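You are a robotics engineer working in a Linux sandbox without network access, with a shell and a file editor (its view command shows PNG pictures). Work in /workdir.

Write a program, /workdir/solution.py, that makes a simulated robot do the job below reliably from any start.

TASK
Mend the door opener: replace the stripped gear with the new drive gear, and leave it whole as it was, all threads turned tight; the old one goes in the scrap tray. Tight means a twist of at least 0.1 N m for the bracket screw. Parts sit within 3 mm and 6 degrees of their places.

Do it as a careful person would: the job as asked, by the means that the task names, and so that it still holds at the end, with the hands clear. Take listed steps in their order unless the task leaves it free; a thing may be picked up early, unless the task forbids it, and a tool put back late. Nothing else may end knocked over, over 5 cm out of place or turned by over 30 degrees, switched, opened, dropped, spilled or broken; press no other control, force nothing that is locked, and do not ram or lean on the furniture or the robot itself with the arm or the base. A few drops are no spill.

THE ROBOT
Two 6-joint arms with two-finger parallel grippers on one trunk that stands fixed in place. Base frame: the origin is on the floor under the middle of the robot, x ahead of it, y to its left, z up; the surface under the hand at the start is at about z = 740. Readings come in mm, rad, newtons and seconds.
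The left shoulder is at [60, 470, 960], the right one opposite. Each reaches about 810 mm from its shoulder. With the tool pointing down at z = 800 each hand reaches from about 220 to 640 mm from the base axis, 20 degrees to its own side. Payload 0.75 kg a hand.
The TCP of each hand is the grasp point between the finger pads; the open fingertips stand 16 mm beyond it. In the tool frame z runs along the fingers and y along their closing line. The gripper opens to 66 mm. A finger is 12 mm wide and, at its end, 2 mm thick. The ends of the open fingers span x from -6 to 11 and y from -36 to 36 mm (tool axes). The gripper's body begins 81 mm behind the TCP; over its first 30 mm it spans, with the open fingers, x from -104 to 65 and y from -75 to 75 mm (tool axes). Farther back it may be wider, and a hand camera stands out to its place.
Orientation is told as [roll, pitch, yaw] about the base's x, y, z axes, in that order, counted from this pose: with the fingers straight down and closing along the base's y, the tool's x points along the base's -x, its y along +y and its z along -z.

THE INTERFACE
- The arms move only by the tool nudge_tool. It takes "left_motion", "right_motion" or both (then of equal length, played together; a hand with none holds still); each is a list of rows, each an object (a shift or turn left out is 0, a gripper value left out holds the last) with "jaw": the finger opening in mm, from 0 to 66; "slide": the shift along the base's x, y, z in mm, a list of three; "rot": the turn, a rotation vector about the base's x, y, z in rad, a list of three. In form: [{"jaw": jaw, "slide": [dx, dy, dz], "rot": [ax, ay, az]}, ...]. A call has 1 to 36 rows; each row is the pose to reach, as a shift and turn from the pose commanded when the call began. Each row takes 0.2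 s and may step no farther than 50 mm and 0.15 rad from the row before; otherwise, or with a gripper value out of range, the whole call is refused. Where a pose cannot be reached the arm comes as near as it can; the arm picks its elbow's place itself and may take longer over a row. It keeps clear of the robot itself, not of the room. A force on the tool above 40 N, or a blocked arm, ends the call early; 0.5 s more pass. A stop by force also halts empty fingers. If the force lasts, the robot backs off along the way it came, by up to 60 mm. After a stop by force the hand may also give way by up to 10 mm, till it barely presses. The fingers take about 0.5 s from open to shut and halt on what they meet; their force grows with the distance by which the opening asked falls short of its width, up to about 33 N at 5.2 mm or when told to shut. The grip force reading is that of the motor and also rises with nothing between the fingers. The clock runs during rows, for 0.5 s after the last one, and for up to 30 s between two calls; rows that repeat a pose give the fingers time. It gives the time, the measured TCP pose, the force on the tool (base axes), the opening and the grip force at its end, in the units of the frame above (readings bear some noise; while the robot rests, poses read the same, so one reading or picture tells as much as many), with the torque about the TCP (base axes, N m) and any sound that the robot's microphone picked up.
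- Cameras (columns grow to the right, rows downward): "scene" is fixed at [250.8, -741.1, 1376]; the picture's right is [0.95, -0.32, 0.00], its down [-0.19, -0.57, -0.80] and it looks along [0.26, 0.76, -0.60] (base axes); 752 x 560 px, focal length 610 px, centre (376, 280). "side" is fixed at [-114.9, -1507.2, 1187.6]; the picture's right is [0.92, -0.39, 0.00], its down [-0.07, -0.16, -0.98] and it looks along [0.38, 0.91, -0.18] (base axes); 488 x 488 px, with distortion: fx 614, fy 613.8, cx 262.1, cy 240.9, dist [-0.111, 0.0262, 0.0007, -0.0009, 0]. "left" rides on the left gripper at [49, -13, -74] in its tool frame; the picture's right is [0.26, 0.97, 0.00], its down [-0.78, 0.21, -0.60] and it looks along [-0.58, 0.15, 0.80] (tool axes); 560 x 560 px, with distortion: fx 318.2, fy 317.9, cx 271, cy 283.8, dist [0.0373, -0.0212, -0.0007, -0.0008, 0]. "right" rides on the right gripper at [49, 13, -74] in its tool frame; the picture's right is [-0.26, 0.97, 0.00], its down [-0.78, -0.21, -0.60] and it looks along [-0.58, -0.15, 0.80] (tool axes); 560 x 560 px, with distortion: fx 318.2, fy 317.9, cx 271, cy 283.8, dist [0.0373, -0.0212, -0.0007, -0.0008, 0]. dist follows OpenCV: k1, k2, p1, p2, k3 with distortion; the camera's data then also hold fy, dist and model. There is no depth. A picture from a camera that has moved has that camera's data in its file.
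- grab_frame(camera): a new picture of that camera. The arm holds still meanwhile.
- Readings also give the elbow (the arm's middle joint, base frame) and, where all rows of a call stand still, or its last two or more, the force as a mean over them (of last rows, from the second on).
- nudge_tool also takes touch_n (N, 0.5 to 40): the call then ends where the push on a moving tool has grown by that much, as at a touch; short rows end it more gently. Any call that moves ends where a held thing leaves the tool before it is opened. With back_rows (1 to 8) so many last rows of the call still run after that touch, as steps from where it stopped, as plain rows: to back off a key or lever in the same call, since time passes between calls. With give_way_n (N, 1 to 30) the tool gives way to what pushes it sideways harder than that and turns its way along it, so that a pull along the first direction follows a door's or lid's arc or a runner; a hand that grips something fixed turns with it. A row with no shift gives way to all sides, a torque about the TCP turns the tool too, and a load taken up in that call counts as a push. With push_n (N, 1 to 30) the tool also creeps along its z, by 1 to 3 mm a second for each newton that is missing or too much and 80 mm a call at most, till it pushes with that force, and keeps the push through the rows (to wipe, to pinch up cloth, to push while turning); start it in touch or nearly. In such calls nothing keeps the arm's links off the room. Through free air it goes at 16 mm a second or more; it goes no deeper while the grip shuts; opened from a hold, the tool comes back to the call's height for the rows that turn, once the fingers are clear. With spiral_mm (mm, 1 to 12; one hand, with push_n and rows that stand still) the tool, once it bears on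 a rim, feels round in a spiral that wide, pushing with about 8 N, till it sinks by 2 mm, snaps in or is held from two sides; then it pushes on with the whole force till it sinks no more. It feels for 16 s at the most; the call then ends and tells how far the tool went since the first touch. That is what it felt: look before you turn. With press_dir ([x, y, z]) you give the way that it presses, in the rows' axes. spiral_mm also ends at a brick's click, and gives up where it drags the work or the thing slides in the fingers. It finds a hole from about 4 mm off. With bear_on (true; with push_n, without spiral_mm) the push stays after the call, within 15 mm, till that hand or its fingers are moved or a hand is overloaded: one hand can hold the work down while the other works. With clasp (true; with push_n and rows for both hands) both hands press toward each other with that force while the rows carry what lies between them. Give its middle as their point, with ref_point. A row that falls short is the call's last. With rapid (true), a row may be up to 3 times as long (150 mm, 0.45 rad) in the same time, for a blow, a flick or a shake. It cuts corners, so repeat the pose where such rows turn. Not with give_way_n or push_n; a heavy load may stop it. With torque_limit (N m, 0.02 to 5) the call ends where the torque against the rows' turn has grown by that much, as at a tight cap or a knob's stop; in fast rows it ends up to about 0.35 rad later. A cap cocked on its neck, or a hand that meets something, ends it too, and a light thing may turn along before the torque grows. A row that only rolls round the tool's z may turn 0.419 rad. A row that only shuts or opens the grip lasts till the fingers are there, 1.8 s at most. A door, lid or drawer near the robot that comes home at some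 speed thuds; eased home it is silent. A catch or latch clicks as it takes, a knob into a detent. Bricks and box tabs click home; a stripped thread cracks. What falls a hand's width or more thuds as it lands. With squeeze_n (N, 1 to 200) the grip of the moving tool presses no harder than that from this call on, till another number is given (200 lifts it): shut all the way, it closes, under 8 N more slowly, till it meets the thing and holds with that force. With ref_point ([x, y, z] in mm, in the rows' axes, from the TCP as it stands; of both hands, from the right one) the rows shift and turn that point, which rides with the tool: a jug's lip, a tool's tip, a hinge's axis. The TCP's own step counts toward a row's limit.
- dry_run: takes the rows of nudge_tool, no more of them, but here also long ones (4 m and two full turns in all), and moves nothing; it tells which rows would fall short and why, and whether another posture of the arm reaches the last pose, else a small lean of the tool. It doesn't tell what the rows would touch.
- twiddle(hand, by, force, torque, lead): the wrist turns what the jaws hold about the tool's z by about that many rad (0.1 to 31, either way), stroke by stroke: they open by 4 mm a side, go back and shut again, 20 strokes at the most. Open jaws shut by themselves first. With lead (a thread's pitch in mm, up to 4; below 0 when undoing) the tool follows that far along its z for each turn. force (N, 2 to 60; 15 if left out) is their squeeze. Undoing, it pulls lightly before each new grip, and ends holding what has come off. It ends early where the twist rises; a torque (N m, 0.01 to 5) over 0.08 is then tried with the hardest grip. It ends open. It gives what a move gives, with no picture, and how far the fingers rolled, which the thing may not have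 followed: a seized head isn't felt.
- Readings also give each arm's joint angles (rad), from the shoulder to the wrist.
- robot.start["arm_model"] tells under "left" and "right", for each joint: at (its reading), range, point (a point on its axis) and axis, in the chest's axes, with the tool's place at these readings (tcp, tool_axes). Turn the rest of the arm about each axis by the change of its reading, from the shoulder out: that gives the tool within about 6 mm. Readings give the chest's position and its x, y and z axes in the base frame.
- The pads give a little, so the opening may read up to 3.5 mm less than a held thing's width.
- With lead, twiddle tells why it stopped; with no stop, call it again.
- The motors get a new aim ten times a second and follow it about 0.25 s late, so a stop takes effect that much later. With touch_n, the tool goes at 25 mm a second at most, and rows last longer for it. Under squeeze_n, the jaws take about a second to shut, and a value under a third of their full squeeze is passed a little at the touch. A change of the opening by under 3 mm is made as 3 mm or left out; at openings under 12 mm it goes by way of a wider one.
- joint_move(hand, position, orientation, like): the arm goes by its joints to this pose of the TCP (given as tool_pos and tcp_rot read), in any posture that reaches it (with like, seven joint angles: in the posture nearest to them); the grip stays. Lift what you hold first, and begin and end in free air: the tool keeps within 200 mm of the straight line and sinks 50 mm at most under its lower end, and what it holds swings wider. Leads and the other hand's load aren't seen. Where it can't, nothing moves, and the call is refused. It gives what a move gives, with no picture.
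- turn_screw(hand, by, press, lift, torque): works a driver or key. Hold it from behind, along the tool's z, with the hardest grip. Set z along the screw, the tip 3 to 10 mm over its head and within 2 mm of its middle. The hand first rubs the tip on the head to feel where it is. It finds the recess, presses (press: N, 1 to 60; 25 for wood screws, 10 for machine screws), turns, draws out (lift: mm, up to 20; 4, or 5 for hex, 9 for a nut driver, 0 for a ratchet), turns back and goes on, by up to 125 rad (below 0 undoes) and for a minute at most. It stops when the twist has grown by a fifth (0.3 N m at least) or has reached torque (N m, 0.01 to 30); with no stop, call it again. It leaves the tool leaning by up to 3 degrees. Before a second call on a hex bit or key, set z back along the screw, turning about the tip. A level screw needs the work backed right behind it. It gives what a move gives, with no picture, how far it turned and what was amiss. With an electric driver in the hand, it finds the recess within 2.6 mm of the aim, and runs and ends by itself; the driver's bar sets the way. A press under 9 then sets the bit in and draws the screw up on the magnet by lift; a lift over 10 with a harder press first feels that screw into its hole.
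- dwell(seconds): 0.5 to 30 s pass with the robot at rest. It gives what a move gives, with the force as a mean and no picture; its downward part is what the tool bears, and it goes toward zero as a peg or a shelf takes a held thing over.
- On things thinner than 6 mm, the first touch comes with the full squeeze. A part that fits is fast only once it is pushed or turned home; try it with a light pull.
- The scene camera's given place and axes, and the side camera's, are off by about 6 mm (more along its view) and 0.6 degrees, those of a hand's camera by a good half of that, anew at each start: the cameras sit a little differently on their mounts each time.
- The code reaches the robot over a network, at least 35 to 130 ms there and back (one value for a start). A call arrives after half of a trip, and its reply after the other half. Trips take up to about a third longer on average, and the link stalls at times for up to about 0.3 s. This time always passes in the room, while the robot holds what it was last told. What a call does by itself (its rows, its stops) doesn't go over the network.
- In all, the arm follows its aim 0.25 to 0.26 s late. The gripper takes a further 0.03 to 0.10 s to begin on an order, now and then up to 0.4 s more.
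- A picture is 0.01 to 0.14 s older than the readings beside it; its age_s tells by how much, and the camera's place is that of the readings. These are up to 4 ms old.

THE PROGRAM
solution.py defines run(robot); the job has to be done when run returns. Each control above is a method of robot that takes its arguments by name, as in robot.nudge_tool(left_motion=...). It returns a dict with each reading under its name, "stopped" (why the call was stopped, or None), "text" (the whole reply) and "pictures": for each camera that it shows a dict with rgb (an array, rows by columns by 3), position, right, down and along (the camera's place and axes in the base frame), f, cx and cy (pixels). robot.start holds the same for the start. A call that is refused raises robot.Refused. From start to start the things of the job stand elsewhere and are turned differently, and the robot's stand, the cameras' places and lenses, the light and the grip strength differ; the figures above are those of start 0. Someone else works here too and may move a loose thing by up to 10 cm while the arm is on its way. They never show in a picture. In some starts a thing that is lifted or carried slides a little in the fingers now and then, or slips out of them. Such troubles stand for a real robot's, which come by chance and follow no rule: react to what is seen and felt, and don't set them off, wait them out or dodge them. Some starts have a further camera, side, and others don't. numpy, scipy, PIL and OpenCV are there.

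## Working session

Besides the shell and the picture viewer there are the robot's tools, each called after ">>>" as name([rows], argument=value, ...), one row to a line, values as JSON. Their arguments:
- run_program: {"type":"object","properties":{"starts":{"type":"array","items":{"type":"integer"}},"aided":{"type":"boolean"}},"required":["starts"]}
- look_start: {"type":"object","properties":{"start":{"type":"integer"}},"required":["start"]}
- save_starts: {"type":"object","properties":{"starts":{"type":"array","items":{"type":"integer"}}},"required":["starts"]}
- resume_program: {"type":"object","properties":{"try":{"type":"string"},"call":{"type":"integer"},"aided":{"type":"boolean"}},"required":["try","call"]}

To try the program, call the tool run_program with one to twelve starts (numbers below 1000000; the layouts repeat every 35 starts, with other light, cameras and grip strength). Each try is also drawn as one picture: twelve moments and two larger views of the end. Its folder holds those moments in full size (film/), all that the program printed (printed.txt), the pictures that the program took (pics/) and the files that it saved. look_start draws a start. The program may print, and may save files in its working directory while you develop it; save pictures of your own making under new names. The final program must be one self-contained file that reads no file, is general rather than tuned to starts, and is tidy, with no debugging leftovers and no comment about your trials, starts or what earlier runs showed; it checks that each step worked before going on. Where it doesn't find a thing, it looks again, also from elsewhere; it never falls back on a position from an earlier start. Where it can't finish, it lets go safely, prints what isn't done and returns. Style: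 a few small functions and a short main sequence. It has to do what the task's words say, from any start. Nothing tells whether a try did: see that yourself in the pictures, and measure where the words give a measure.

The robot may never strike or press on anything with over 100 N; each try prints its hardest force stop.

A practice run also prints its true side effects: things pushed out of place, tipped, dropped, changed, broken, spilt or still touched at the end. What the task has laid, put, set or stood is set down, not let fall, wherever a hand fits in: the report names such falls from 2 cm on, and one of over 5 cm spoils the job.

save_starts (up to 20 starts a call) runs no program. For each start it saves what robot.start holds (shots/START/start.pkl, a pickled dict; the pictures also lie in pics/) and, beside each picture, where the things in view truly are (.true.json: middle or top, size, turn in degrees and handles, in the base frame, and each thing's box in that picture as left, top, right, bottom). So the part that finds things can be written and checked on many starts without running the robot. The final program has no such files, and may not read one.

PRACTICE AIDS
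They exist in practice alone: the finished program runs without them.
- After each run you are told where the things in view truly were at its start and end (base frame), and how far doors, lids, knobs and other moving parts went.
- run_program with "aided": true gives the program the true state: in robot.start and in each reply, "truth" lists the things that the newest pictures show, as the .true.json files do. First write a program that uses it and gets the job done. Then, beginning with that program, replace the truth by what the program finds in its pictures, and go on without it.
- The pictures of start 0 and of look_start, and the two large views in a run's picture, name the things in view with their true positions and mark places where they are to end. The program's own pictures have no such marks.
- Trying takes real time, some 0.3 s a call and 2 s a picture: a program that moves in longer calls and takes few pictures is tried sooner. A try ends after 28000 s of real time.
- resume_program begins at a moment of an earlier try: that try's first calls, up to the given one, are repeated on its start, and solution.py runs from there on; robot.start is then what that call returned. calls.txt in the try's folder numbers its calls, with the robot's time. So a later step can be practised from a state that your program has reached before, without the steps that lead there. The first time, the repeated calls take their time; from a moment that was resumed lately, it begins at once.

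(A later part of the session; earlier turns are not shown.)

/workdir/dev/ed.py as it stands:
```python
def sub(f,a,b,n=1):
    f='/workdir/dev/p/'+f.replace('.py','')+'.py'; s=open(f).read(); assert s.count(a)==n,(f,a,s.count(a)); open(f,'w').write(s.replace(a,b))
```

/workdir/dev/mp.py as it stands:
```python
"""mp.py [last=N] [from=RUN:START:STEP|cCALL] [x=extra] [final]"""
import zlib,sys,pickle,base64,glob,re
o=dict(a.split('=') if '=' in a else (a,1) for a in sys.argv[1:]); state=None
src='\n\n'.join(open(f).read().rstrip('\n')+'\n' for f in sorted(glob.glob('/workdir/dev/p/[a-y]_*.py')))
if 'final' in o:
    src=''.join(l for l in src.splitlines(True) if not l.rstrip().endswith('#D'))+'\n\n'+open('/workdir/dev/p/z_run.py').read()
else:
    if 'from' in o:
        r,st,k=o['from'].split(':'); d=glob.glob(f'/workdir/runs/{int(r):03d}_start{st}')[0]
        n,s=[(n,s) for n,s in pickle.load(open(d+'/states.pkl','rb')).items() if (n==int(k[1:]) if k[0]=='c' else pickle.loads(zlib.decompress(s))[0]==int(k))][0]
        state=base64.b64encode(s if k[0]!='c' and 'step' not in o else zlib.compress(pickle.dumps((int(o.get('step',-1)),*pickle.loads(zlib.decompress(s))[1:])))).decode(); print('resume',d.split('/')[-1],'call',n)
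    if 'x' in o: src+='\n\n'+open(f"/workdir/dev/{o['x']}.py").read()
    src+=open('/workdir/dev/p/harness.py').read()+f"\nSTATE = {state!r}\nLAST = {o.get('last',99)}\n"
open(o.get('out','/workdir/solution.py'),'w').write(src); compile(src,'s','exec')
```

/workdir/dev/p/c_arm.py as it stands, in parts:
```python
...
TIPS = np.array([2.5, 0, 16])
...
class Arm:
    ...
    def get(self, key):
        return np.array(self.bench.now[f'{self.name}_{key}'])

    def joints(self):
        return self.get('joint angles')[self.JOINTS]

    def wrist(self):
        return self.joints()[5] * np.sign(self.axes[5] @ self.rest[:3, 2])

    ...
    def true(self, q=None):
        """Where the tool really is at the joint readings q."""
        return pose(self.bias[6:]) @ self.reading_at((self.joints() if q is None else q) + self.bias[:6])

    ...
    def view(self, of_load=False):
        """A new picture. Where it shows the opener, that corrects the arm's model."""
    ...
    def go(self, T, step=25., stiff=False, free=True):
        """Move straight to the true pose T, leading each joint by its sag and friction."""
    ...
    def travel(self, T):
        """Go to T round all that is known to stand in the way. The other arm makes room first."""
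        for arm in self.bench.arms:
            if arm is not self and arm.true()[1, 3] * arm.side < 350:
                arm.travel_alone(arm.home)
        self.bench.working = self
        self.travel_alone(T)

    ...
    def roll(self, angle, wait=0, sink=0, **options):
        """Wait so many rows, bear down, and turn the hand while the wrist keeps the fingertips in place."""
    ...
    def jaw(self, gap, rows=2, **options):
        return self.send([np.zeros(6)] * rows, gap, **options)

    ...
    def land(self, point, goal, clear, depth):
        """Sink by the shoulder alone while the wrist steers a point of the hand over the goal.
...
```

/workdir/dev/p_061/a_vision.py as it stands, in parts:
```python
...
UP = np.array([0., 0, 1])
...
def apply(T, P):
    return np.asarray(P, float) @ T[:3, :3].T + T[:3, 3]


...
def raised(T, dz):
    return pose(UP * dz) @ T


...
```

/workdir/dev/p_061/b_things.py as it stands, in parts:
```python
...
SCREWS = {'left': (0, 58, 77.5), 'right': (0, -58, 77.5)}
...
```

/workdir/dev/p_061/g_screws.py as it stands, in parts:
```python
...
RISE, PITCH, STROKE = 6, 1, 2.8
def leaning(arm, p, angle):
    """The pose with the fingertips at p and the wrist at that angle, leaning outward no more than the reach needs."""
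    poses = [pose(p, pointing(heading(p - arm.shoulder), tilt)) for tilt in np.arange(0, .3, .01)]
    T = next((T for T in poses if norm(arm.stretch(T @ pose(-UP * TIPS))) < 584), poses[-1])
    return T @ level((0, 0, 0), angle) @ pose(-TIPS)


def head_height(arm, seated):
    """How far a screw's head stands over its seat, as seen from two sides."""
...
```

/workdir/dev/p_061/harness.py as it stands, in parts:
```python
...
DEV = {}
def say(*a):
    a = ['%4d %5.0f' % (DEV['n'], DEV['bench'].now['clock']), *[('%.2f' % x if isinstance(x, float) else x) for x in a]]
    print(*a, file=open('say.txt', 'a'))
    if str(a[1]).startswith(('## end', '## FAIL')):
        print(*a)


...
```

```bash
cd /workdir/dev; grep -E " ST " /workdir/runs/062_start20/say.txt | cut -c1-200
```

```text
 494   884 ST 4.5/12 1 calls 21 [ 0.04 -0.23  1.41] [ 2.13 -0.09  0.44] 9.8 turn 305.00 z 816.00
 508   907 ST 4.5/12 1 calls 11 [ 0.97 -1.05  1.23] [0.6  0.44 0.51] 10.1 turn 275.00 z 815.00
 533   944 ST 4.5/12 1 calls 22 [-0.11 -0.13  0.89] [ 1.57 -0.03  0.54] 9.8 turn 293.00 z 815.00
 546   966 ST 4.5/12 1 calls 10 [ 0.02 -0.2   1.08] [0.48 0.46 0.53] 10.1 turn 275.00 z 814.00
 561   991 ST 4.5/12 1 calls 12 [ 0.5  -0.42  1.13] [0.88 0.46 0.59] 10.1 turn 271.00 z 813.00
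 573  1009 ST 4.5/out -1 calls 9 [ 0.2  -0.3   1.64] [1.2  0.61 0.78] 9.6 turn 316.00 z 814.00
 590  1037 ST 4.5/out -1 calls 14 [0.37 0.19 1.11] [1.15 0.72 0.85] 9.6 turn 308.00 z 815.00
 611  1070 ST 4.5/out -1 calls 18 [ 0.55 -0.88  1.02] [1.27 0.9  0.69] 9.8 turn 313.00 z 816.00
 621  1087 ST 2.5/12 1 calls 7 [0.17 0.3  0.59] [ 2.38 -0.56  0.67] 9.8 turn 301.00 z 815.00
 632  1107 ST 2.5/12 1 calls 8 [0.21 0.62 0.91] [-0.87  1.11  0.18] 9.8 turn 280.00 z 814.00
 655  1141 ST 2.5/12 1 calls 20 [-0.28 -0.19  1.07] [1.36 0.1  0.69] 10.1 turn 309.00 z 813.00
 675  1173 ST 2.5/12 1 calls 17 [0.02 0.21 0.67] [0.7  0.91 0.26] 9.8 turn 312.00 z 812.00
 690  1197 ST 2.5/12 1 calls 12 [-0.21 -0.26  0.8 ] [1.   0.44 0.3 ] 10.1 turn 273.00 z 812.00
 706  1220 ST 2.5/out -1 calls 13 [ 0.35 -0.18  0.83] [0.97 0.57 1.78] 9.4 turn 307.00 z 812.00
 719  1243 ST 2.5/out -1 calls 10 [ 0.58 -0.26  0.88] [0.83 1.01 0.5 ] 9.6 turn 314.00 z 813.00
 736  1271 ST 2.5/out -1 calls 14 [ 0.21 -0.13  0.51] [1.16 0.3  0.43] 9.6 turn 321.00 z 814.00
 747  1292 ST 2.5/out -1 calls 8 [-0.05 -0.1   0.74] [1.06 0.79 0.36] 9.6 turn 307.00 z 815.00
 767  1323 ST 2.5/out -1 calls 17 [0.16 0.39 0.81] [1.1  0.42 0.59] 9.6 turn 325.00 z 816.00
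 786  1350 ST 4.5/20 1 calls 16 [-0.02  0.46  1.05] [1.06 0.51 0.73] 9.6 turn 317.00 z 815.00
 801  1375 ST 4.5/20 1 calls 12 [ 0.36 -0.55  1.19] [0.9  0.5  0.74] 9.6 turn 325.00 z 814.00
 818  1402 ST 4.5/20 1 calls 14 [0.15 0.55 1.13] [1.34 0.13 0.68] 9.6 turn 306.00 z 813.00
 829  1422 ST 4.5/20 1 calls 8 [-0.17  0.07  0.95] [0.88 0.44 0.64] 9.6 turn 319.00 z 812.00
 840  1441 ST 4.5/20 1 calls 8 [ 0.71 -0.98  2.1 ] [-0.23  1.29  0.51] 9.4 turn 319.00 z 812.00
 853  1461 ST 4.5/out -1 calls 10 [0.05 0.2  0.72] [0.87 0.14 2.07] 9.4 turn 319.00 z 812.00
 864  1481 ST 4.5/out -1 calls 8 [ 0.45 -0.73  2.4 ] [1.03 0.34 2.53] 9.1 turn 320.00 z 813.00
 874  1501 ST 4.5/out -1 calls 7 [ 0.97 -0.53  0.99] [1.07 1.55 0.63] 9.6 turn 310.00 z 814.00
 880  1513 ST 4.5/out -1 calls 3 [-0.82  1.12  2.79] [-0.51 -1.69  9.15] 0.0 turn 70.00 z 814.00
 886  1525 ST 4.5/out -1 calls 2 [ 0.71 -0.5   2.64] [ 1.16 -0.01  1.5 ] 9.6 turn 328.00 z 815.00
 903  1553 ST 4.5/out -1 calls 14 [0.34 0.12 1.09] [1.24 0.18 0.59] 9.6 turn 326.00 z 816.00
 917  1574 ST 2.5/200 1 calls 11 [-0.03  0.25  0.73] [0.42 0.35 0.29] 9.6 turn 316.00 z 815.00
 928  1594 ST 2.5/200 1 calls 8 [ 0.88 -1.25  2.  ] [1.33 0.19 0.35] 9.6 turn 323.00 z 814.00
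 944  1620 ST 2.5/200 1 calls 13 [-0.12  0.08  0.68] [0.67 0.54 0.4 ] 9.6 turn 307.00 z 814.00
 958  1643 ST 2.5/200 1 calls 11 [-0.27  0.36  0.61] [0.41 0.75 0.41] 9.6 turn 322.00 z 813.00
 978  1673 ST 2.5/200 1 calls 17 [-0.19  0.73  0.75] [0.15 0.79 0.45] 9.6 turn 311.00 z 812.00
 991  1691 ST 2.5/out -1 calls 10 [0.29 0.22 2.  ] [ 1.3  -1.09  5.56] 0.0 turn 68.00 z 812.00
1001  1707 ST 2.5/out -1 calls 6 [ 0.34 -0.42  0.85] [0.75 1.08 0.07] 9.6 turn 295.00 z 813.00
1018  1735 ST 2.5/out -1 calls 14 [0.05 0.25 0.67] [1.05 0.47 0.37] 9.6 turn 318.00 z 814.00
1031  1758 ST 2.5/out -1 calls 10 [ 0.81 -0.28  0.6 ] [1.34 0.4  0.29] 9.6 turn 309.00 z 815.00
1044  1780 ST 2.5/out -1 calls 10 [-0.02  0.4   0.53] [1.06 0.9  0.22] 9.6 turn 319.00 z 815.00
1055  1801 ST 2.5/out -1 calls 8 [-0.8   1.75  0.53] [0.4  2.61 0.39] 9.6 turn 303.00 z 816.00
1063  1816 ST 4.5/12 1 calls 5 [ 0.25 -0.5   2.27] [1.13 0.02 2.15] 9.8 turn 312.00 z 815.00
1084  1848 ST 4.5/12 1 calls 18 [ 0.13 -0.23  1.18] [-0.97  1.33  0.52] 10.1 turn 276.00 z 815.00
1096  1869 ST 4.5/12 1 calls 9 [-0.11  0.07  0.75] [-9.93 -0.68  0.14] 0.0 turn 94.00 z 814.00
1111  1894 ST 4.5/12 1 calls 11 [ 0.38 -0.18  0.79] [-0.42  0.96  0.84] 10.1 turn 290.00 z 814.00
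1136  1931 ST 4.5/12 1 calls 22 [ 0.92 -0.63  1.03] [-0.68  1.1   0.57] 10.1 turn 271.00 z 813.00
1151  1953 ST 4.5/out -1 calls 12 [ 0.19 -0.12  0.97] [1.14 0.98 0.82] 9.6 turn 318.00 z 814.00
1164  1976 ST 4.5/out -1 calls 10 [ 0.17 -0.63  1.23] [1.2  0.43 0.87] 9.6 turn 305.00 z 815.00
1185  2009 ST 4.5/out -1 calls 18 [ 0.55 -0.84  1.19] [1.28 0.02 0.67] 9.6 turn 324.00 z 815.00
1196  2030 ST 4.5/out -1 calls 8 [ 0.72 -1.4   2.19] [ 1.43 -0.28  0.79] 9.6 turn 308.00 z 816.00
1209  2050 ST 2.5/12 1 calls 10 [ 0.34 -0.47  1.86] [-0.24  0.86  0.28] 10.1 turn 292.00 z 815.00
1221  2072 ST 2.5/12 1 calls 9 [ 1.87 -2.14  2.41] [-0.81  1.21  0.46] 10.1 turn 270.00 z 815.00
1236  2097 ST 2.5/12 1 calls 12 [-0.12 -0.27  0.71] [-0.95  1.22  0.3 ] 10.1 turn 270.00 z 814.00
1249  2119 ST 2.5/12 1 calls 10 [0.09 0.1  0.84] [-0.19  0.93  0.3 ] 10.1 turn 292.00 z 813.00
1259  2138 ST 2.5/12 1 calls 7 [-0.09 -0.37  3.09] [1.39 0.44 0.88] 9.8 turn 309.00 z 812.00
1277  2163 ST 2.5/out -1 calls 15 [-0.58  0.34  0.59] [0.49 1.08 0.62] 9.6 turn 320.00 z 813.00
1302  2201 ST 2.5/out -1 calls 22 [-1.32  0.74  0.64] [0.59 1.31 0.42] 9.6 turn 309.00 z 814.00
1314  2222 ST 2.5/out -1 calls 9 [ 0.35 -0.56  0.49] [1.25 0.07 0.91] 9.6 turn 320.00 z 815.00
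1328  2246 ST 2.5/out -1 calls 11 [ 2.18 -1.78  0.43] [ 1.76 -0.84  0.48] 9.6 turn 306.00 z 816.00
1340  2265 ST 4.5/20 1 calls 9 [-0.13  0.14  0.85] [0.04 0.94 0.54] 9.6 turn 315.00 z 815.00
1356  2291 ST 4.5/20 1 calls 13 [-0.24  0.36  1.04] [0.53 0.71 0.66] 9.6 turn 309.00 z 814.00
1372  2316 ST 4.5/20 1 calls 13 [0.01 0.04 1.39] [-0.24  0.95  0.66] 9.6 turn 316.00 z 813.00
1386  2340 ST 4.5/20 1 calls 11 [ 0.17 -0.1   1.44] [0.89 0.37 0.6 ] 9.6 turn 311.00 z 812.00
1404  2368 ST 4.5/20 1 calls 15 [-0.45  0.98  1.02] [0.54 0.64 0.68] 9.1 turn 324.00 z 811.00
1416  2386 ST 4.5/out -1 calls 9 [ 0.32 -0.69  0.94] [ 1.4  -0.37  1.99] 9.1 turn 321.00 z 812.00
1434  2415 ST 4.5/out -1 calls 15 [-0.17 -0.27  1.09] [0.91 0.98 0.67] 9.6 turn 318.00 z 813.00
1445  2436 ST 4.5/out -1 calls 8 [ 0.61 -0.56  1.35] [0.89 0.72 0.76] 9.6 turn 308.00 z 814.00
1461  2463 ST 4.5/out -1 calls 13 [ 0.42 -0.85  0.82] [ 1.59 -0.32  0.72] 9.6 turn 322.00 z 815.00
1473  2484 ST 4.5/out -1 calls 9 [-0.5   0.56  1.24] [0.96 1.48 0.38] 9.6 turn 306.00 z 816.00
1488  2508 ST 2.5/200 1 calls 12 [-0.17 -0.24  0.56] [0.64 0.5  0.43] 9.6 turn 315.00 z 815.00
1508  2538 ST 2.5/200 1 calls 17 [-0.34  0.5   0.6 ] [0.8  0.36 0.4 ] 9.6 turn 309.00 z 814.00
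1527  2568 ST 2.5/200 1 calls 16 [ 1.59 -0.47  0.84] [1.05 0.32 0.52] 9.6 turn 323.00 z 813.00
1551  2603 ST 2.5/200 1 calls 21 [-0.27  0.45  0.99] [0.54 0.62 0.3 ] 9.6 turn 309.00 z 812.00
1571  2634 ST 2.5/200 1 calls 17 [-0.35  0.42  0.74] [0.65 0.79 0.99] 9.1 turn 318.00 z 811.00
1585  2655 ST 2.5/out -1 calls 11 [-0.11  0.09  1.32] [1.05 0.76 1.75] 9.4 turn 320.00 z 812.00
1601  2681 ST 2.5/out -1 calls 13 [0.04 0.14 0.57] [0.74 0.82 0.52] 9.6 turn 318.00 z 813.00
1617  2707 ST 2.5/out -1 calls 13 [-0.   -0.14  0.6 ] [1.02 0.91 0.74] 9.6 turn 306.00 z 814.00
1630  2730 ST 2.5/out -1 calls 10 [0.13 0.13 1.21] [1.25 0.56 0.83] 9.6 turn 321.00 z 815.00
1650  2761 ST 2.5/out -1 calls 17 [ 0.74 -0.18  0.61] [ 1.48 -0.28  1.1 ] 9.6 turn 308.00 z 816.00
```

```bash
cd /workdir/dev; awk '$1>=470 && $1<=562' /workdir/runs/062_start20/say.txt | cut -c1-100; awk '$1>=874 && $1<=881' /workdir/runs/062_start20/say.txt | cut -c1-200;  awk '$1>=978 && $1<=992' /workdir/runs/062_start20/say.txt | cut -c1-200
```

```text
 470   848   locate left [ 0.26  0.8  -0.29] [ 0.15 -0.06  0.13] 0.76 [0.2  0.19 0.16]
 470   848   head [0.57 0.28 5.73] 1.00 True
 470   848    * bracket screw [450.0, 18.0, 817.0] 114.00 0
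 470   848    * bracket screw [450.0, -98.0, 811.0] -86.00 0
 473   853     land [3.55 3.44 1.3 ]
 474   855     land [3.1  3.33 1.09]
 475   856     land [-3.3  -2.68  0.78]
 476   857     land [-3.78 -1.63  0.92]
 477   858     land [-2.65 -2.34  0.79]
 478   860     land [-2.47 -2.44  0.75]
 479   861     land [-2.39 -2.54  0.95]
 480   862     land [-1.31 -1.63  1.56]
 481   863     land [-0.05  1.01  1.51]
 482   864     land [4.5  4.23 1.42]
 483   866     land [3.94 3.56 1.21]
 484   867     land [-0.42 -0.64  1.34]
 485   868     land [-0.43 -0.64  1.24]
 486   869     land [-0.66 -0.44  1.23]
 487   870     land [-0.66 -0.44  1.23]
 488   872     land [-0.58 -0.32  1.28]
 489   873     land [-0.56 -0.45  1.29]
 490   874     land [-0.56 -0.45  1.29]
 491   875     land [-0.46 -0.45  1.29]
 492   877     land [ 0.01 -0.14  1.4 ]
 493   878     landed [ 0.04 -0.23  1.41] [-0.5  0.6  1.6] 19
 494   884 ST 4.5/12 1 calls 21 [ 0.04 -0.23  1.41] [ 2.13 -0.09  0.44] 9.8 turn 305.00 z 816.00
 497   889     land [ 2.09 -1.3  10.63]
 498   890     land [ 0.31 -0.48  9.71]
 499   892     land [-0.86  0.93  9.34]
 500   893     land [-0.76  0.8   9.15]
 501   894     land [-0.75  0.97  7.72]
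 502   895     land [-0.07  0.    5.58]
 503   896     land [-0.5   1.12  1.61]
 504   898     land [-0.54  1.18  1.1 ]
 505   899     land [-0.43  0.98  1.11]
 506   900     land [ 0.15 -0.07  1.39]
 507   902     landed [ 0.97 -1.05  1.23] [-0.2  0.   4.6] 9
 508   907 ST 4.5/12 1 calls 11 [ 0.97 -1.05  1.23] [0.6  0.44 0.51] 10.1 turn 275.00 z 815.00
 511   913     land [ 1.98 -0.55  8.64]
 512   914     land [-0.27  1.04  8.37]
 513   915     land [0.27 0.48 8.7 ]
 514   916     land [-0.37 -0.5   8.76]
 515   917     land [ 0.22 -1.17  8.69]
 516   919     land [-1.16  0.38  5.93]
 517   920     land [-1.58  1.28  1.24]
 518   921     land [-1.09  0.94  1.21]
 519   922     land [ 0.88 -0.47  1.29]
 520   924     land [ 0.88 -0.47  1.19]
 521   925     land [ 0.55 -0.02  1.16]
 522   926     land [0.56 0.04 1.21]
 523   927     land [0.56 0.04 1.21]
 524   928     land [0.54 0.02 1.21]
 525   930     land [0.54 0.02 1.21]
 526   931     land [-1.12  0.7   0.95]
 527   932     land [-1.12  0.7   0.95]
 528   933     land [ 0.78 -1.16  1.24]
 529   934     land [ 0.78 -1.19  1.15]
 530   936     land [-1.29  0.81  1.15]
 531   937     land [-0.37  0.05  0.98]
 532   939     landed [-0.11 -0.13  0.89] [ 1.7 -2.3  6.2] 20
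 533   944 ST 4.5/12 1 calls 22 [-0.11 -0.13  0.89] [ 1.57 -0.03  0.54] 9.8 turn 293.00 z 815.00
 536   950     land [ 3.39 -1.3  12.54]
 537   951     land [ 0.2  -0.24 11.2 ]
 538   952     land [-0.22  0.2  11.18]
 539   953     land [-1.14  1.46  8.14]
 540   954     land [-0.66  0.28  7.51]
 541   956     land [-1.21  0.73  4.57]
 542   957     land [-1.6   1.18  1.12]
 543   958     land [-0.46  0.35  1.07]
 544   959     land [-0.07 -0.05  1.07]
 545   961     landed [ 0.02 -0.2   1.08] [-2.6  3.6  2.2] 8
 546   966 ST 4.5/12 1 calls 10 [ 0.02 -0.2   1.08] [0.48 0.46 0.53] 10.1 turn 275.00 z 814.00
 549   972     land [1.81 0.04 8.37]
 550   973     land [0.13 1.8  6.61]
 551   974     land [-1.13  0.32  6.99]
 552   976     land [-0.35 -0.75  7.55]
 553   977     land [-0.12 -0.98  7.56]
 554   978     land [-0.18  0.53  5.27]
 555   979     land [-0.16  0.53  2.67]
 556   980     land [-0.26  0.65  2.36]
 557   982     land [-0.37  0.74  1.86]
 558   983     land [-0.02  0.57  1.23]
 559   984     land [-0.01  0.41  1.21]
 560   986     landed [ 0.5  -0.42  1.13] [-8.  10.4  3.3] 10
 561   991 ST 4.5/12 1 calls 12 [ 0.5  -0.42  1.13] [0.88 0.46 0.59] 10.1 turn 271.00 z 813.00
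 874  1501 ST 4.5/out -1 calls 7 [ 0.97 -0.53  0.99] [1.07 1.55 0.63] 9.6 turn 310.00 z 814.00
 877  1507     land [-0.11  0.05  3.42]
 878  1509     landed [-0.82  1.12  2.79] [-4.8  6.1 -1.3] 0
 879  1512 STOPPED stopped in row 11 (left hand): the held thing left the tool; the commanded pose is now the measured one [460.87   8.81 841.7 ] 0.0
 880  1513 ST 4.5/out -1 calls 3 [-0.82  1.12  2.79] [-0.51 -1.69  9.15] 0.0 turn 70.00 z 814.00
 978  1673 ST 2.5/200 1 calls 17 [-0.19  0.73  0.75] [0.15 0.79 0.45] 9.6 turn 311.00 z 812.00
 981  1676     land [0.44 0.19 3.66]
 982  1678     land [ 1.01 -0.32  4.18]
 983  1679     land [0.6  0.11 3.67]
 984  1680     land [-0.82  1.43  2.94]
 985  1681     land [-1.13  0.24  3.19]
 986  1682     land [-1.02  0.15  3.49]
 987  1684     land [ 0.99 -1.1   1.94]
 988  1685     land [0.21 0.34 1.8 ]
 989  1687     landed [0.29 0.22 2.  ] [ 1.7 -2.1 -0.3] 7
 990  1690 STOPPED stopped in row 11 (left hand): the held thing left the tool; the commanded pose is now the measured one [462.54  10.9  838.14] 0.0
 991  1691 ST 2.5/out -1 calls 10 [0.29 0.22 2.  ] [ 1.3  -1.09  5.56] 0.0 turn 68.00 z 812.00
```

```bash
cd /workdir/dev; cat > x31.py <<'E'
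def extra(bench):
    arm = bench.left; seated = apply(bench.opener.T, SCREWS['left']); p = seated - UP
    def screw():
        return min((t for t in DEV['truth'] if t['name'] == 'bracket screw'), key=lambda t: abs(t['centre'][1] - p[1]))
    def err(): return (apply(arm.true(), TIPS) - p).round(1)
    def st(way, sq, tag):
        arm.jaw(21, 1)
        arm.go(leaning(arm, p + UP * 10, arm.wrist()), stiff=True)
        es = [err()]
        arm.roll(-way * STROKE - arm.wrist())
        es.append(err())
        for _ in range(3):
            arm.go(leaning(arm, p + UP * 4, arm.wrist()), stiff=True)
            es.append(err())
            if norm(err()[:2]) < 1: break
        arm.go(leaning(arm, p - UP, arm.wrist()), stiff=True, free=False)
        es.append(err())
        s = screw()
        arm.roll(way * STROKE - arm.wrist(), wait=4, sink=4, jaw=0, squeeze_n=sq)
        e = screw()
        say('ST', tag, way, *es, '|', err(), arm.get('finger_gap'), 'turn', (way * (s['yaw'] - e['yaw']) + 20) % 360 - 20, 'z', e['centre'][2], 'q1', arm.joints()[1], arm.sag * 1000)
        if arm.get('finger_gap') < 8:
            arm.go(raised(arm.true(), 12), free=False)
    TIPS[0] = 3.5
    arm.jaw(30, 1)
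    arm.travel(leaning(arm, seated + UP * 25, 0))
    arm.view()
    for rep in range(3):
        head_height(arm, seated)
        for _ in range(5):
            st(1, 20, 'in')
        head_height(arm, seated)
        for _ in range(8):
            if screw()['centre'][2] < 815.5:
                st(-1, 200, 'out')
E
python3 mp.py from=59:20:10 last=0 x=x31
```

```text
resume 059_start20 call 460
```

>>> resume_program(try="059_start20", call=460, aided=true)

```text
start 20: the program ran to its end; ended at 1295 s after 256 calls; force stops 0; side effects: opn bridge is still touched; opn screw0 is still touched; picture: runs/063_start20/film.png
truly, at the start (base frame, mm): new drive gear middle [594.0, 290.0, 755.0], turned 73.0 degrees; bearing bracket middle [450.0, -40.0, 818.0], turned -90.0 degrees; chain sprocket middle [450.0, -40.0, 833.0], turned -90.0 degrees; bracket screw middle [450.0, 18.0, 811.0], turned -90.0 degrees; bracket screw middle [450.0, -98.0, 811.0], turned -90.0 degrees; shaft cap middle [450.0, -40.0, 851.0], turned -90.0 degrees; stripped gear middle [450.0, -40.0, 789.0], turned -90.0 degrees; scrap tray inside top [498.0, -275.0, 744.0], turned -14.0 degrees; cross screwdriver middle [356.0, -325.0, 848.0], turned -99.0 degrees; screw block middle [343.0, -264.0, 775.0], turned -81.0 degrees; scrap tray middle [498.0, -275.0, 754.0], turned -104.0 degrees
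truly, at the end (base frame, mm): new drive gear middle [450.0, -40.0, 789.0], turned 44.0 degrees; bearing bracket middle [450.0, -40.0, 818.0], turned -89.0 degrees; chain sprocket middle [293.0, 3.0, 748.0], turned -80.0 degrees; bracket screw middle [450.0, 18.0, 816.0], turned 154.0 degrees; bracket screw middle [450.0, -98.0, 811.0], turned -83.0 degrees; shaft cap middle [342.0, -35.0, 748.0], turned -82.0 degrees; stripped gear middle [500.0, -271.0, 759.0], turned -155.0 degrees; scrap tray inside top [498.0, -275.0, 744.0], turned -14.0 degrees; cross screwdriver middle [356.0, -325.0, 848.0], turned -99.0 degrees; screw block middle [343.0, -264.0, 775.0], turned -81.0 degrees; scrap tray middle [498.0, -275.0, 754.0], turned -104.0 degrees; leaflet middle [797.0, -26.0, 873.0], turned -88.0 degrees
 460   833 ## end 0 cpu 0.33
```

```bash
cd /workdir/dev; grep -E " ST " /workdir/runs/063_start20/say.txt | cut -c1-230 | sed 's/  */ /g'
```

```text
 478 863 ST in 1 [ 1.8 -0.8 11.7] [-0.6 0.8 3. ] [-1. -1.5 0.8] [-1. -1.3 0.8] [-1.1 -0. 0.9] [ 0.1 -0.8 0.9] | [ 1.6 -0.4 0.9] 9.6 turn 308.00 z 816.00 q1 0.89 [ 3.16 16.37 21.36 -0.5 -11.62 2.69]
 485 876 ST in 1 [-2.5 2. 5.3] [-0.6 -0.9 9.8] [ 3.7 -0.2 8.1] [ 0.8 -0.5 4.2] [ 0.8 -0.8 1. ] | [ 1.9 -0.5 0.9] 9.6 turn 304.00 z 815.00 q1 0.88 [ 2.82 16.37 21.66 -2.57 -12.32 2.58]
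 491 889 ST in 1 [-2.4 2.8 3.4] [ 0.2 -0.4 9.6] [ 0.5 -0.4 6. ] [ 0.8 -0.8 1.1] | [ 1.8 -0.2 0.9] 9.6 turn 320.00 z 814.00 q1 0.88 [ 2.92 16.37 26.55 -2.95 -14.07 4.6 ]
 499 904 ST in 1 [-0.9 1.1 8. ] [-0.8 -0.6 10.1] [ 1.5 -1.5 7.2] [ 1.3 -0.9 4.6] [-0.8 0.5 4. ] [ 0.7 -1.8 4.9] | [-0.2 0.7 2.9] 9.4 turn 316.00 z 813.00 q1 0.87 [ 2.95 16.37 25.86 -3.13 -13.22 4.62]
 505 917 ST in 1 [-2.6 -0.2 8.5] [-0.3 -2.3 10.6] [ 0.4 -0.5 3.7] [ 1.3 -2. 1.1] | [ 3.3 -1. 1.2] 9.6 turn 311.00 z 813.00 q1 0.87 [ 4.33 16.37 27.17 -4.12 -13.31 5.9 ]
 519 938 ST out -1 [ 1.2 -1.8 17.2] [ 2.7 -3. 14.5] [ 3.2 -1.2 6.9] [ 1.2 -1.9 5.7] [ 0.5 -0.5 4.4] [ 0.8 -1. 1. ] | [ 1.1 -0.3 1. ] 9.6 turn 316.00 z 814.00 q1 0.84 [ 3.53 16.37 18.13 -4.07 -9.62 6.04]
 527 953 ST out -1 [-1.9 0.6 6.7] [ 0.3 -1.7 11.5] [ 1.7 -1.2 7.5] [ 1.3 -1.5 7.4] [ 1.4 -1. 7.3] [ 2. -2. 3.1] | [ 1.5 -0.4 1.1] 9.6 turn 321.00 z 814.00 q1 0.83 [ 3.33 16.37 13.75 -2.79 -5.49 4.69]
 535 968 ST out -1 [-2.5 2.4 3.9] [ 1.4 -1.8 11.8] [ 0.6 -5.4 11. ] [ 0.4 -1.2 3. ] [-0.9 0. 2.8] [ 1. -1.3 1.3] | [ 1.5 -0.8 1.2] 9.6 turn 309.00 z 815.00 q1 0.83 [ 5.29 16.37 17.18 -4.14 -8.66 4.34]
 542 982 ST out -1 [-0.9 0.9 5.7] [ 1.9 -0.9 11.9] [ 0.7 -2. 6.1] [ 0.1 -0.9 5.5] [ 1. -1.6 1.6] | [ 1.7 -1.4 1.4] 9.6 turn 315.00 z 816.00 q1 0.82 [ 5.61 16.37 18.63 -3.88 -10.29 5.5 ]
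 556 1003 ST in 1 [ 1.6 -1.8 17.2] [-0.5 0.4 7.6] [2.1 2. 1.8] [-0.6 1.3 1.7] [0. 0.3 2.2] [ 1.1 -0.9 1.2] | [ 1.8 -0.4 1. ] 9.6 turn 309.00 z 815.00 q1 0.87 [ 3.29 16.37 19.58 -1.58 -10.89 1.97]
 562 1016 ST in 1 [-1.6 2.9 5. ] [ 0.4 -0.3 9. ] [0.2 0.4 2.3] [ 1. -0.8 1.3] | [ 1.7 -0.3 1.3] 9.6 turn 323.00 z 814.00 q1 0.87 [ 3.22 16.37 26.63 -2.59 -14.69 3.44]
 570 1030 ST in 1 [-0.5 2.1 6.9] [ 1.6 -1. 12.2] [ 0.8 -0.9 5.4] [ 0.7 -0.8 5.4] [ 0.7 -0.8 5.4] [ 1.4 -1.2 1.6] | [ 2.5 -0.5 1.2] 9.6 turn 308.00 z 814.00 q1 0.86 [ 3.22 16.37 27.67 -3.64 -15.87 2.8 ]
 578 1045 ST in 1 [-1.2 0.5 8.4] [ 1.9 -2. 12.1] [ 0.9 -1.8 7.2] [ 1.3 -0.8 5.8] [-0.2 0.5 2. ] [ 1.3 -1.6 1.7] | [ 2.4 -0.5 1.3] 9.6 turn 321.00 z 813.00 q1 0.86 [ 3.21 16.37 29.28 -1.99 -16.87 5.57]
 585 1059 ST in 1 [0.3 1.9 8. ] [ 2.5 -2.1 14.5] [ 1.9 -0.8 5.4] [-0. 0.7 4.7] [ 2.7 -3.5 4.6] | [ 6.6 -2.9 3.7] 7.9 turn 315.00 z 812.00 q1 0.86 [ 2.73 16.37 30.5 -2.87 -17.61 4.18]
 601 1081 ST out -1 [ 3.8 -1.7 18.9] [ 2. -1.3 15.8] [ 0.5 -2.6 8.3] [ 0.8 -2.3 8.1] [-0.2 -0.9 5.4] [ 0.5 -1.3 1.3] | [ 1.2 -1. 2.7] 9.4 turn 322.00 z 813.00 q1 0.87 [ 1.77 16.37 12.7 -2.22 -4.81 2.89]
 609 1097 ST out -1 [-0.1 2.2 7.8] [ 1.6 0. 11.4] [ 1.7 -0.8 7.6] [0.9 1.3 2.1] [-0. 2.3 3.5] [ 1.6 -0.6 1. ] | [0.9 0.6 0.8] 9.6 turn 311.00 z 814.00 q1 0.86 [ 0.88 16.37 13.95 0.06 -1.67 -0.5 ]
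 617 1112 ST out -1 [ 0.8 -1.3 10.8] [ 1. -2. 13.1] [ 2.3 -1.9 8.8] [ 1.9 -0.8 5.4] [0.4 0.9 4.7] [ 2.7 -2. 3.1] | [ 1.5 -1.3 1. ] 9.6 turn 323.00 z 814.00 q1 0.86 [-0.03 16.37 5.56 1.19 2.04 -3.79]
 624 1126 ST out -1 [-2. 0.6 7. ] [-0.2 0.9 8.8] [ 0.7 -1.1 4.4] [ 0.4 -0.5 3.9] [ 1.4 -1.7 1.5] | [ 1.2 -0.3 0.9] 9.6 turn 307.00 z 815.00 q1 0.86 [ 0.22 16.37 8.29 2.01 -0.6 -3.38]
 630 1140 ST out -1 [-0.3 0.2 9.8] [ 1.1 -0.3 11.5] [ 0.4 -0.4 2.6] [ 1.5 -1.8 2.7] | [ 1.4 -1. 1.1] 9.6 turn 324.00 z 816.00 q1 0.85 [ 0.19 16.37 11. 1.16 -3.44 -2.22]
 644 1161 ST in 1 [ 1.6 -0.8 12.1] [ 0.9 -0. 10.2] [ 1.5 -0.4 6.9] [ 1.3 -0.7 5.3] [-0.3 0.3 3.4] [ 1. -1.6 2. ] | [ 1.3 -0.2 0.8] 9.6 turn 315.00 z 815.00 q1 0.87 [-0.09 16.37 5.94 -1.2 -1.28 -1.84]
 652 1175 ST in 1 [0.3 0.8 9.2] [ 1.3 0.4 10.7] [ 0. -1.8 7.1] [ 0.2 -1.6 6.9] [ 0.4 -1.4 5.5] [ 0.3 -1.3 1.1] | [ 1.6 -0.4 1. ] 9.6 turn 321.00 z 814.00 q1 0.87 [ 0.39 16.37 0.16 -1.98 2.69 0.29]
 660 1190 ST in 1 [-0.8 1.3 7.9] [-0.8 1.1 7.9] [ 1.1 -0.4 4.9] [ 1.1 -0.3 4.5] [0.8 0.2 3.7] [ 1.7 -1.4 1.3] | [ 2.5 -0.6 0.9] 9.6 turn 304.00 z 814.00 q1 0.87 [ 0.39 16.37 0.96 -1.77 1.84 1.15]
 666 1202 ST in 1 [-1.1 0.8 9.2] [0.8 1. 9. ] [0.2 0.8 2.1] [ 1.7 -1. 1. ] | [ 1.4 -0.1 1. ] 9.8 turn 318.00 z 813.00 q1 0.86 [ 0.39 16.37 2.09 0.02 3.04 -0.77]
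 674 1217 ST in 1 [-1.5 2.2 6. ] [ 1.3 0.6 11.5] [ 2.9 -2.2 10.5] [ 1.4 -0.4 5.6] [0.4 0.6 1.9] [ 1.7 -0.6 1. ] | [1.9 0. 0.8] 9.4 turn 317.00 z 812.00 q1 0.86 [-0.42 16.37 1.97 3.42 3.62 -5.04]
 686 1235 ST out -1 [ 1.7 -0.5 14.4] [ 1.4 -1.7 11.1] [0.2 0.8 1. ] [ 0.9 -0.2 1.1] | [ 1.1 -0.8 2.4] 9.4 turn 314.00 z 813.00 q1 0.86 [-0.53 16.37 3.52 1.79 1.92 -4.11]
 694 1250 ST out -1 [-1.3 2.9 4.9] [-0.6 0.8 8.5] [ 1.5 -2.8 9.4] [ 1. -2.3 7. ] [ 0.9 -2.2 6.8] [ 0.9 -1. 1.1] | [ 1. -0.1 0.9] 9.6 turn 313.00 z 814.00 q1 0.85 [-0.41 16.37 -0.42 1.01 3.85 -5.17]
 701 1265 ST out -1 [-1.8 3.8 3.3] [-0. 0.8 9.3] [ 1.8 -0.8 6.2] [ 0.4 -0.1 3.2] [ 1.4 -1.4 1.4] | [ 1.2 -0.8 1.2] 9.6 turn 320.00 z 814.00 q1 0.85 [-1.12 16.37 6.04 2.13 0.69 -3.99]
 708 1279 ST out -1 [1.1 2.2 7.7] [ 2. 0.6 10.5] [ 0.4 -1.9 4.4] [-0.5 -0.5 6. ] [ 1.8 -2.8 2.9] | [0.9 0.7 1. ] 9.6 turn 303.00 z 815.00 q1 0.84 [-0.51 16.37 6.71 1.09 1.97 -3.3 ]
 716 1295 ST out -1 [ 0.4 -1. 11.9] [ 1.2 -2. 12.5] [ 1.1 -2.4 7. ] [ 0.2 -2.6 6.6] [ 0.4 -1.7 4.4] [ 0.9 -2.5 1.4] | [0.9 0.3 1.1] 9.6 turn 301.00 z 816.00 q1 0.83 [ 0.3 16.37 0.39 0.03 4.65 -1.68]
```

```bash
cd /workdir/dev; python3 - <<'E'
from ed import sub
sub('c_arm', "TIPS = np.array([2.5, 0, 16])", "TIPS = np.array([3.5, 0, 16])")
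sub('g_screws', """    for _ in range(3):
        arm.go(leaning(arm, p + UP * 9, arm.wrist()), free=False)
        arm.roll(-way * STROKE - arm.wrist())
        arm.go(leaning(arm, p, arm.wrist()), 5, free=False)
        if norm((apply(arm.true(), TIPS) - p)[:2]) < 1.6:
            break
""", """    arm.go(leaning(arm, p + UP * 16, arm.wrist()), free=False)
    arm.roll(-way * STROKE - arm.wrist())
    arm.go(leaning(arm, p + UP * 8, arm.wrist()), free=False)
    arm.land(TIPS, p, 4.5, 2, .8)
""")
sub('g_screws', "wait=4, sink=4, jaw=0, squeeze_n=12 if", "wait=4, sink=3, jaw=0, squeeze_n=20 if")
sub('c_arm', "def land(self, point, goal, clear, depth):", "def land(self, point, goal, clear, depth, tolerance=.5):")
sub('c_arm', "norm(miss[:2]) < .5 and", "norm(miss[:2]) < tolerance and")
E
python3 mp.py last=11
```

```text
(no output)
```

>>> run_program(starts=[20,28,33,34,22,25], aided=true)

```text
start 20: the program ran to its end; ended at 1103 s after 637 calls; force stops 0; side effects: none; picture: runs/064_start20/film.png
truly, at the start (base frame, mm): new drive gear middle [594.0, 290.0, 755.0], turned 73.0 degrees; bearing bracket middle [450.0, -40.0, 818.0], turned -90.0 degrees; chain sprocket middle [450.0, -40.0, 833.0], turned -90.0 degrees; bracket screw middle [450.0, 18.0, 811.0], turned -90.0 degrees; bracket screw middle [450.0, -98.0, 811.0], turned -90.0 degrees; shaft cap middle [450.0, -40.0, 851.0], turned -90.0 degrees; stripped gear middle [450.0, -40.0, 789.0], turned -90.0 degrees; scrap tray inside top [498.0, -275.0, 744.0], turned -14.0 degrees; cross screwdriver middle [356.0, -325.0, 848.0], turned -99.0 degrees; screw block middle [343.0, -264.0, 775.0], turned -81.0 degrees; scrap tray middle [498.0, -275.0, 754.0],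 turned -104.0 degrees
truly, at the end (base frame, mm): new drive gear middle [450.0, -40.0, 789.0], turned 40.0 degrees; bearing bracket middle [450.0, -40.0, 818.0], turned -91.0 degrees; chain sprocket middle [294.0, 15.0, 748.0], turned -79.0 degrees; bracket screw middle [450.0, 18.0, 811.0], turned -154.0 degrees; bracket screw middle [450.0, -98.0, 811.0], turned -89.0 degrees; shaft cap middle [342.0, -35.0, 748.0], turned -82.0 degrees; stripped gear middle [502.0, -276.0, 759.0], turned -152.0 degrees; scrap tray inside top [498.0, -275.0, 744.0], turned -14.0 degrees; cross screwdriver middle [356.0, -325.0, 848.0], turned -99.0 degrees; screw block middle [343.0, -264.0, 775.0], turned -81.0 degrees; scrap tray middle [498.0, -275.0, 754.0], turned -104.0 degrees; leaflet middle [797.0, -26.0, 873.0], turned -88.0 degrees
 637  1103 ## end 11 cpu 21.67

start 28: the program ran to its end; ended at 1064 s after 652 calls; force stops 0; side effects: none; picture: runs/064_start28/film.png
truly, at the start (base frame, mm): new drive gear middle [504.0, 326.0, 755.0], turned -130.0 degrees; bearing bracket middle [450.0, -40.0, 818.0], turned -90.0 degrees; chain sprocket middle [450.0, -40.0, 833.0], turned -90.0 degrees; bracket screw middle [450.0, 18.0, 811.0], turned -90.0 degrees; bracket screw middle [450.0, -98.0, 811.0], turned -90.0 degrees; shaft cap middle [450.0, -40.0, 851.0], turned -90.0 degrees; stripped gear middle [450.0, -40.0, 789.0], turned -90.0 degrees; scrap tray inside top [551.0, -258.0, 744.0], turned 15.0 degrees; cross screwdriver middle [424.0, -420.0, 848.0], turned -81.0 degrees; screw block middle [393.0, -365.0, 775.0], turned -63.0 degrees
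truly, at the end (base frame, mm): new drive gear middle [450.0, -40.0, 789.0], turned -158.0 degrees; bearing bracket middle [450.0, -40.0, 818.0], turned -91.0 degrees; chain sprocket middle [384.0, -213.0, 748.0], turned -104.0 degrees; bracket screw middle [450.0, 18.0, 811.0], turned -48.0 degrees; bracket screw middle [450.0, -98.0, 811.0], turned -50.0 degrees; shaft cap middle [333.0, -47.0, 748.0], turned -87.0 degrees; stripped gear middle [553.0, -261.0, 759.0], turned -75.0 degrees; scrap tray inside top [551.0, -258.0, 744.0], turned 15.0 degrees; cross screwdriver middle [424.0, -420.0, 848.0], turned -81.0 degrees; screw block middle [393.0, -365.0, 775.0], turned -63.0 degrees; scrap tray middle [551.0, -258.0, 754.0], turned -75.0 degrees; leaflet middle [800.0, -28.0, 873.0], turned -103.0 degrees
 652  1064 ## end 11 cpu 22.58

start 33: the program ran to its end; ended at 1119 s after 676 calls; force stops 0; side effects: none; picture: runs/064_start33/film.png
truly, at the start (base frame, mm): new drive gear middle [669.0, 333.0, 755.0], turned -54.0 degrees; bearing bracket middle [450.0, 60.0, 818.0], turned -90.0 degrees; chain sprocket middle [450.0, 60.0, 833.0], turned -90.0 degrees; bracket screw middle [450.0, 118.0, 811.0], turned -90.0 degrees; bracket screw middle [450.0, 2.0, 811.0], turned -90.0 degrees; shaft cap middle [450.0, 60.0, 851.0], turned -90.0 degrees; stripped gear middle [450.0, 60.0, 789.0], turned -90.0 degrees; scrap tray inside top [526.0, -141.0, 744.0], turned -33.0 degrees; cross screwdriver middle [385.0, -234.0, 848.0], turned -76.0 degrees; screw block middle [349.0, -182.0, 775.0], turned -58.0 degrees; scrap tray middle [526.0, -141.0, 754.0], turned -123.0 degrees
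truly, at the end (base frame, mm): new drive gear middle [450.0, 60.0, 789.0], turned -129.0 degrees; bearing bracket middle [450.0, 61.0, 818.0], turned -89.0 degrees; chain sprocket middle [302.0, 1.0, 748.0], turned -106.0 degrees; bracket screw middle [450.0, 118.0, 811.0], turned -152.0 degrees; bracket screw middle [450.0, 2.0, 811.0], turned -129.0 degrees; shaft cap middle [340.0, 60.0, 748.0], turned -99.0 degrees; stripped gear middle [526.0, -147.0, 759.0], turned -148.0 degrees; scrap tray inside top [526.0, -141.0, 744.0], turned -33.0 degrees; cross screwdriver middle [385.0, -234.0, 848.0], turned -76.0 degrees; scrap tray middle [526.0, -141.0, 754.0], turned -123.0 degrees; screw block middle [349.0, -182.0, 775.0], turned -58.0 degrees; leaflet middle [789.0, -17.0, 873.0], turned -89.0 degrees
 676  1119 ## end 11 cpu 25.22

start 34: the program ran to its end; ended at 1163 s after 708 calls; force stops 1, the hardest at 40 N; side effects: none; picture: runs/064_start34/film.png
truly, at the start (base frame, mm): new drive gear middle [514.0, 344.0, 755.0], turned -29.0 degrees; bearing bracket middle [450.0, 60.0, 818.0], turned -90.0 degrees; chain sprocket middle [450.0, 60.0, 833.0], turned -90.0 degrees; bracket screw middle [450.0, 118.0, 811.0], turned -90.0 degrees; bracket screw middle [450.0, 2.0, 811.0], turned -90.0 degrees; shaft cap middle [450.0, 60.0, 851.0], turned -90.0 degrees; stripped gear middle [450.0, 60.0, 789.0], turned -90.0 degrees; scrap tray inside top [582.0, -211.0, 744.0], turned -14.0 degrees; cross screwdriver middle [389.0, -311.0, 848.0], turned -80.0 degrees; screw block middle [357.0, -257.0, 775.0], turned -62.0 degrees; scrap tray middle [582.0, -211.0, 754.0], turned -104.0 degrees
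truly, at the end (base frame, mm): new drive gear middle [450.0, 60.0, 789.0], turned -101.0 degrees; bearing bracket middle [451.0, 60.0, 818.0], turned -89.0 degrees; chain sprocket middle [316.0, -16.0, 748.0], turned -105.0 degrees; bracket screw middle [450.0, 118.0, 811.0], turned -54.0 degrees; bracket screw middle [450.0, 2.0, 811.0], turned -105.0 degrees; shaft cap middle [343.0, 67.0, 748.0], turned -98.0 degrees; stripped gear middle [583.0, -216.0, 759.0], turned -117.0 degrees; scrap tray inside top [582.0, -211.0, 744.0], turned -14.0 degrees; cross screwdriver middle [389.0, -311.0, 848.0], turned -80.0 degrees; screw block middle [357.0, -257.0, 775.0], turned -62.0 degrees; leaflet middle [811.0, 152.0, 873.0], turned -84.0 degrees; scrap tray middle [582.0, -211.0, 754.0], turned -104.0 degrees
 708  1163 ## end 11 cpu 23.01

start 22: the program ran to its end; ended at 1081 s after 628 calls; force stops 0; side effects: none; picture: runs/064_start22/film.png
truly, at the start (base frame, mm): new drive gear middle [487.0, 181.0, 755.0], turned -106.0 degrees; bearing bracket middle [450.0, -140.0, 818.0], turned -90.0 degrees; chain sprocket middle [450.0, -140.0, 833.0], turned -90.0 degrees; bracket screw middle [450.0, -82.0, 811.0], turned -90.0 degrees; bracket screw middle [450.0, -198.0, 811.0], turned -90.0 degrees; shaft cap middle [450.0, -140.0, 851.0], turned -90.0 degrees; stripped gear middle [450.0, -140.0, 789.0], turned -90.0 degrees; scrap tray inside top [562.0, -351.0, 744.0], turned -17.0 degrees; cross screwdriver middle [384.0, -501.0, 848.0], turned -78.0 degrees; screw block middle [349.0, -447.0, 775.0], turned -60.0 degrees
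truly, at the end (base frame, mm): new drive gear middle [450.0, -140.0, 789.0], turned -169.0 degrees; bearing bracket middle [450.0, -141.0, 818.0], turned -90.0 degrees; chain sprocket middle [394.0, -302.0, 748.0], turned -104.0 degrees; bracket screw middle [450.0, -82.0, 811.0], turned -105.0 degrees; bracket screw middle [450.0, -198.0, 811.0], turned -120.0 degrees; shaft cap middle [335.0, -131.0, 748.0], turned -80.0 degrees; stripped gear middle [565.0, -349.0, 759.0], turned -76.0 degrees; scrap tray inside top [562.0, -351.0, 744.0], turned -17.0 degrees; scrap tray middle [562.0, -351.0, 754.0], turned -107.0 degrees; leaflet middle [798.0, -128.0, 873.0], turned -102.0 degrees; screw block middle [348.0, -448.0, 775.0], turned -59.0 degrees; cross screwdriver middle [384.0, -501.0, 848.0], turned -82.0 degrees
 628  1081 ## end 11 cpu 24.24

start 25: the program ran to its end; ended at 1151 s after 684 calls; force stops 1, the hardest at 41 N; side effects: none; picture: runs/064_start25/film.png
truly, at the start (base frame, mm): new drive gear middle [492.0, 149.0, 755.0], turned -155.0 degrees; bearing bracket middle [350.0, -90.0, 818.0], turned -90.0 degrees; chain sprocket middle [350.0, -90.0, 833.0], turned -90.0 degrees; bracket screw middle [350.0, -32.0, 811.0], turned -90.0 degrees; bracket screw middle [350.0, -148.0, 811.0], turned -90.0 degrees; shaft cap middle [350.0, -90.0, 851.0], turned -90.0 degrees; stripped gear middle [350.0, -90.0, 789.0], turned -90.0 degrees; scrap tray inside top [498.0, -344.0, 744.0], turned 18.0 degrees; cross screwdriver middle [307.0, -377.0, 848.0], turned -129.0 degrees; screw block middle [326.0, -316.0, 775.0], turned -111.0 degrees; scrap tray middle [498.0, -344.0, 754.0], turned -72.0 degrees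; leaflet middle [705.0, -1.0, 873.0], turned -79.0 degrees
truly, at the end (base frame, mm): new drive gear middle [350.0, -90.0, 789.0], turned -141.0 degrees; bearing bracket middle [350.0, -91.0, 818.0], turned -90.0 degrees; chain sprocket middle [342.0, -471.0, 748.0], turned -163.0 degrees; bracket screw middle [350.0, -32.0, 811.0], turned -122.0 degrees; bracket screw middle [350.0, -148.0, 811.0], turned -89.0 degrees; shaft cap middle [258.0, -225.0, 748.0], turned -112.0 degrees; stripped gear middle [502.0, -339.0, 759.0], turned -169.0 degrees; scrap tray inside top [498.0, -344.0, 744.0], turned 17.0 degrees; screw block middle [326.0, -316.0, 775.0], turned -111.0 degrees; cross screwdriver middle [307.0, -377.0, 848.0], turned -129.0 degrees; leaflet middle [705.0, -1.0, 873.0], turned -79.0 degrees; scrap tray middle [498.0, -344.0, 754.0], turned -73.0 degrees
 684  1150 ## end 11 cpu 24.32
```

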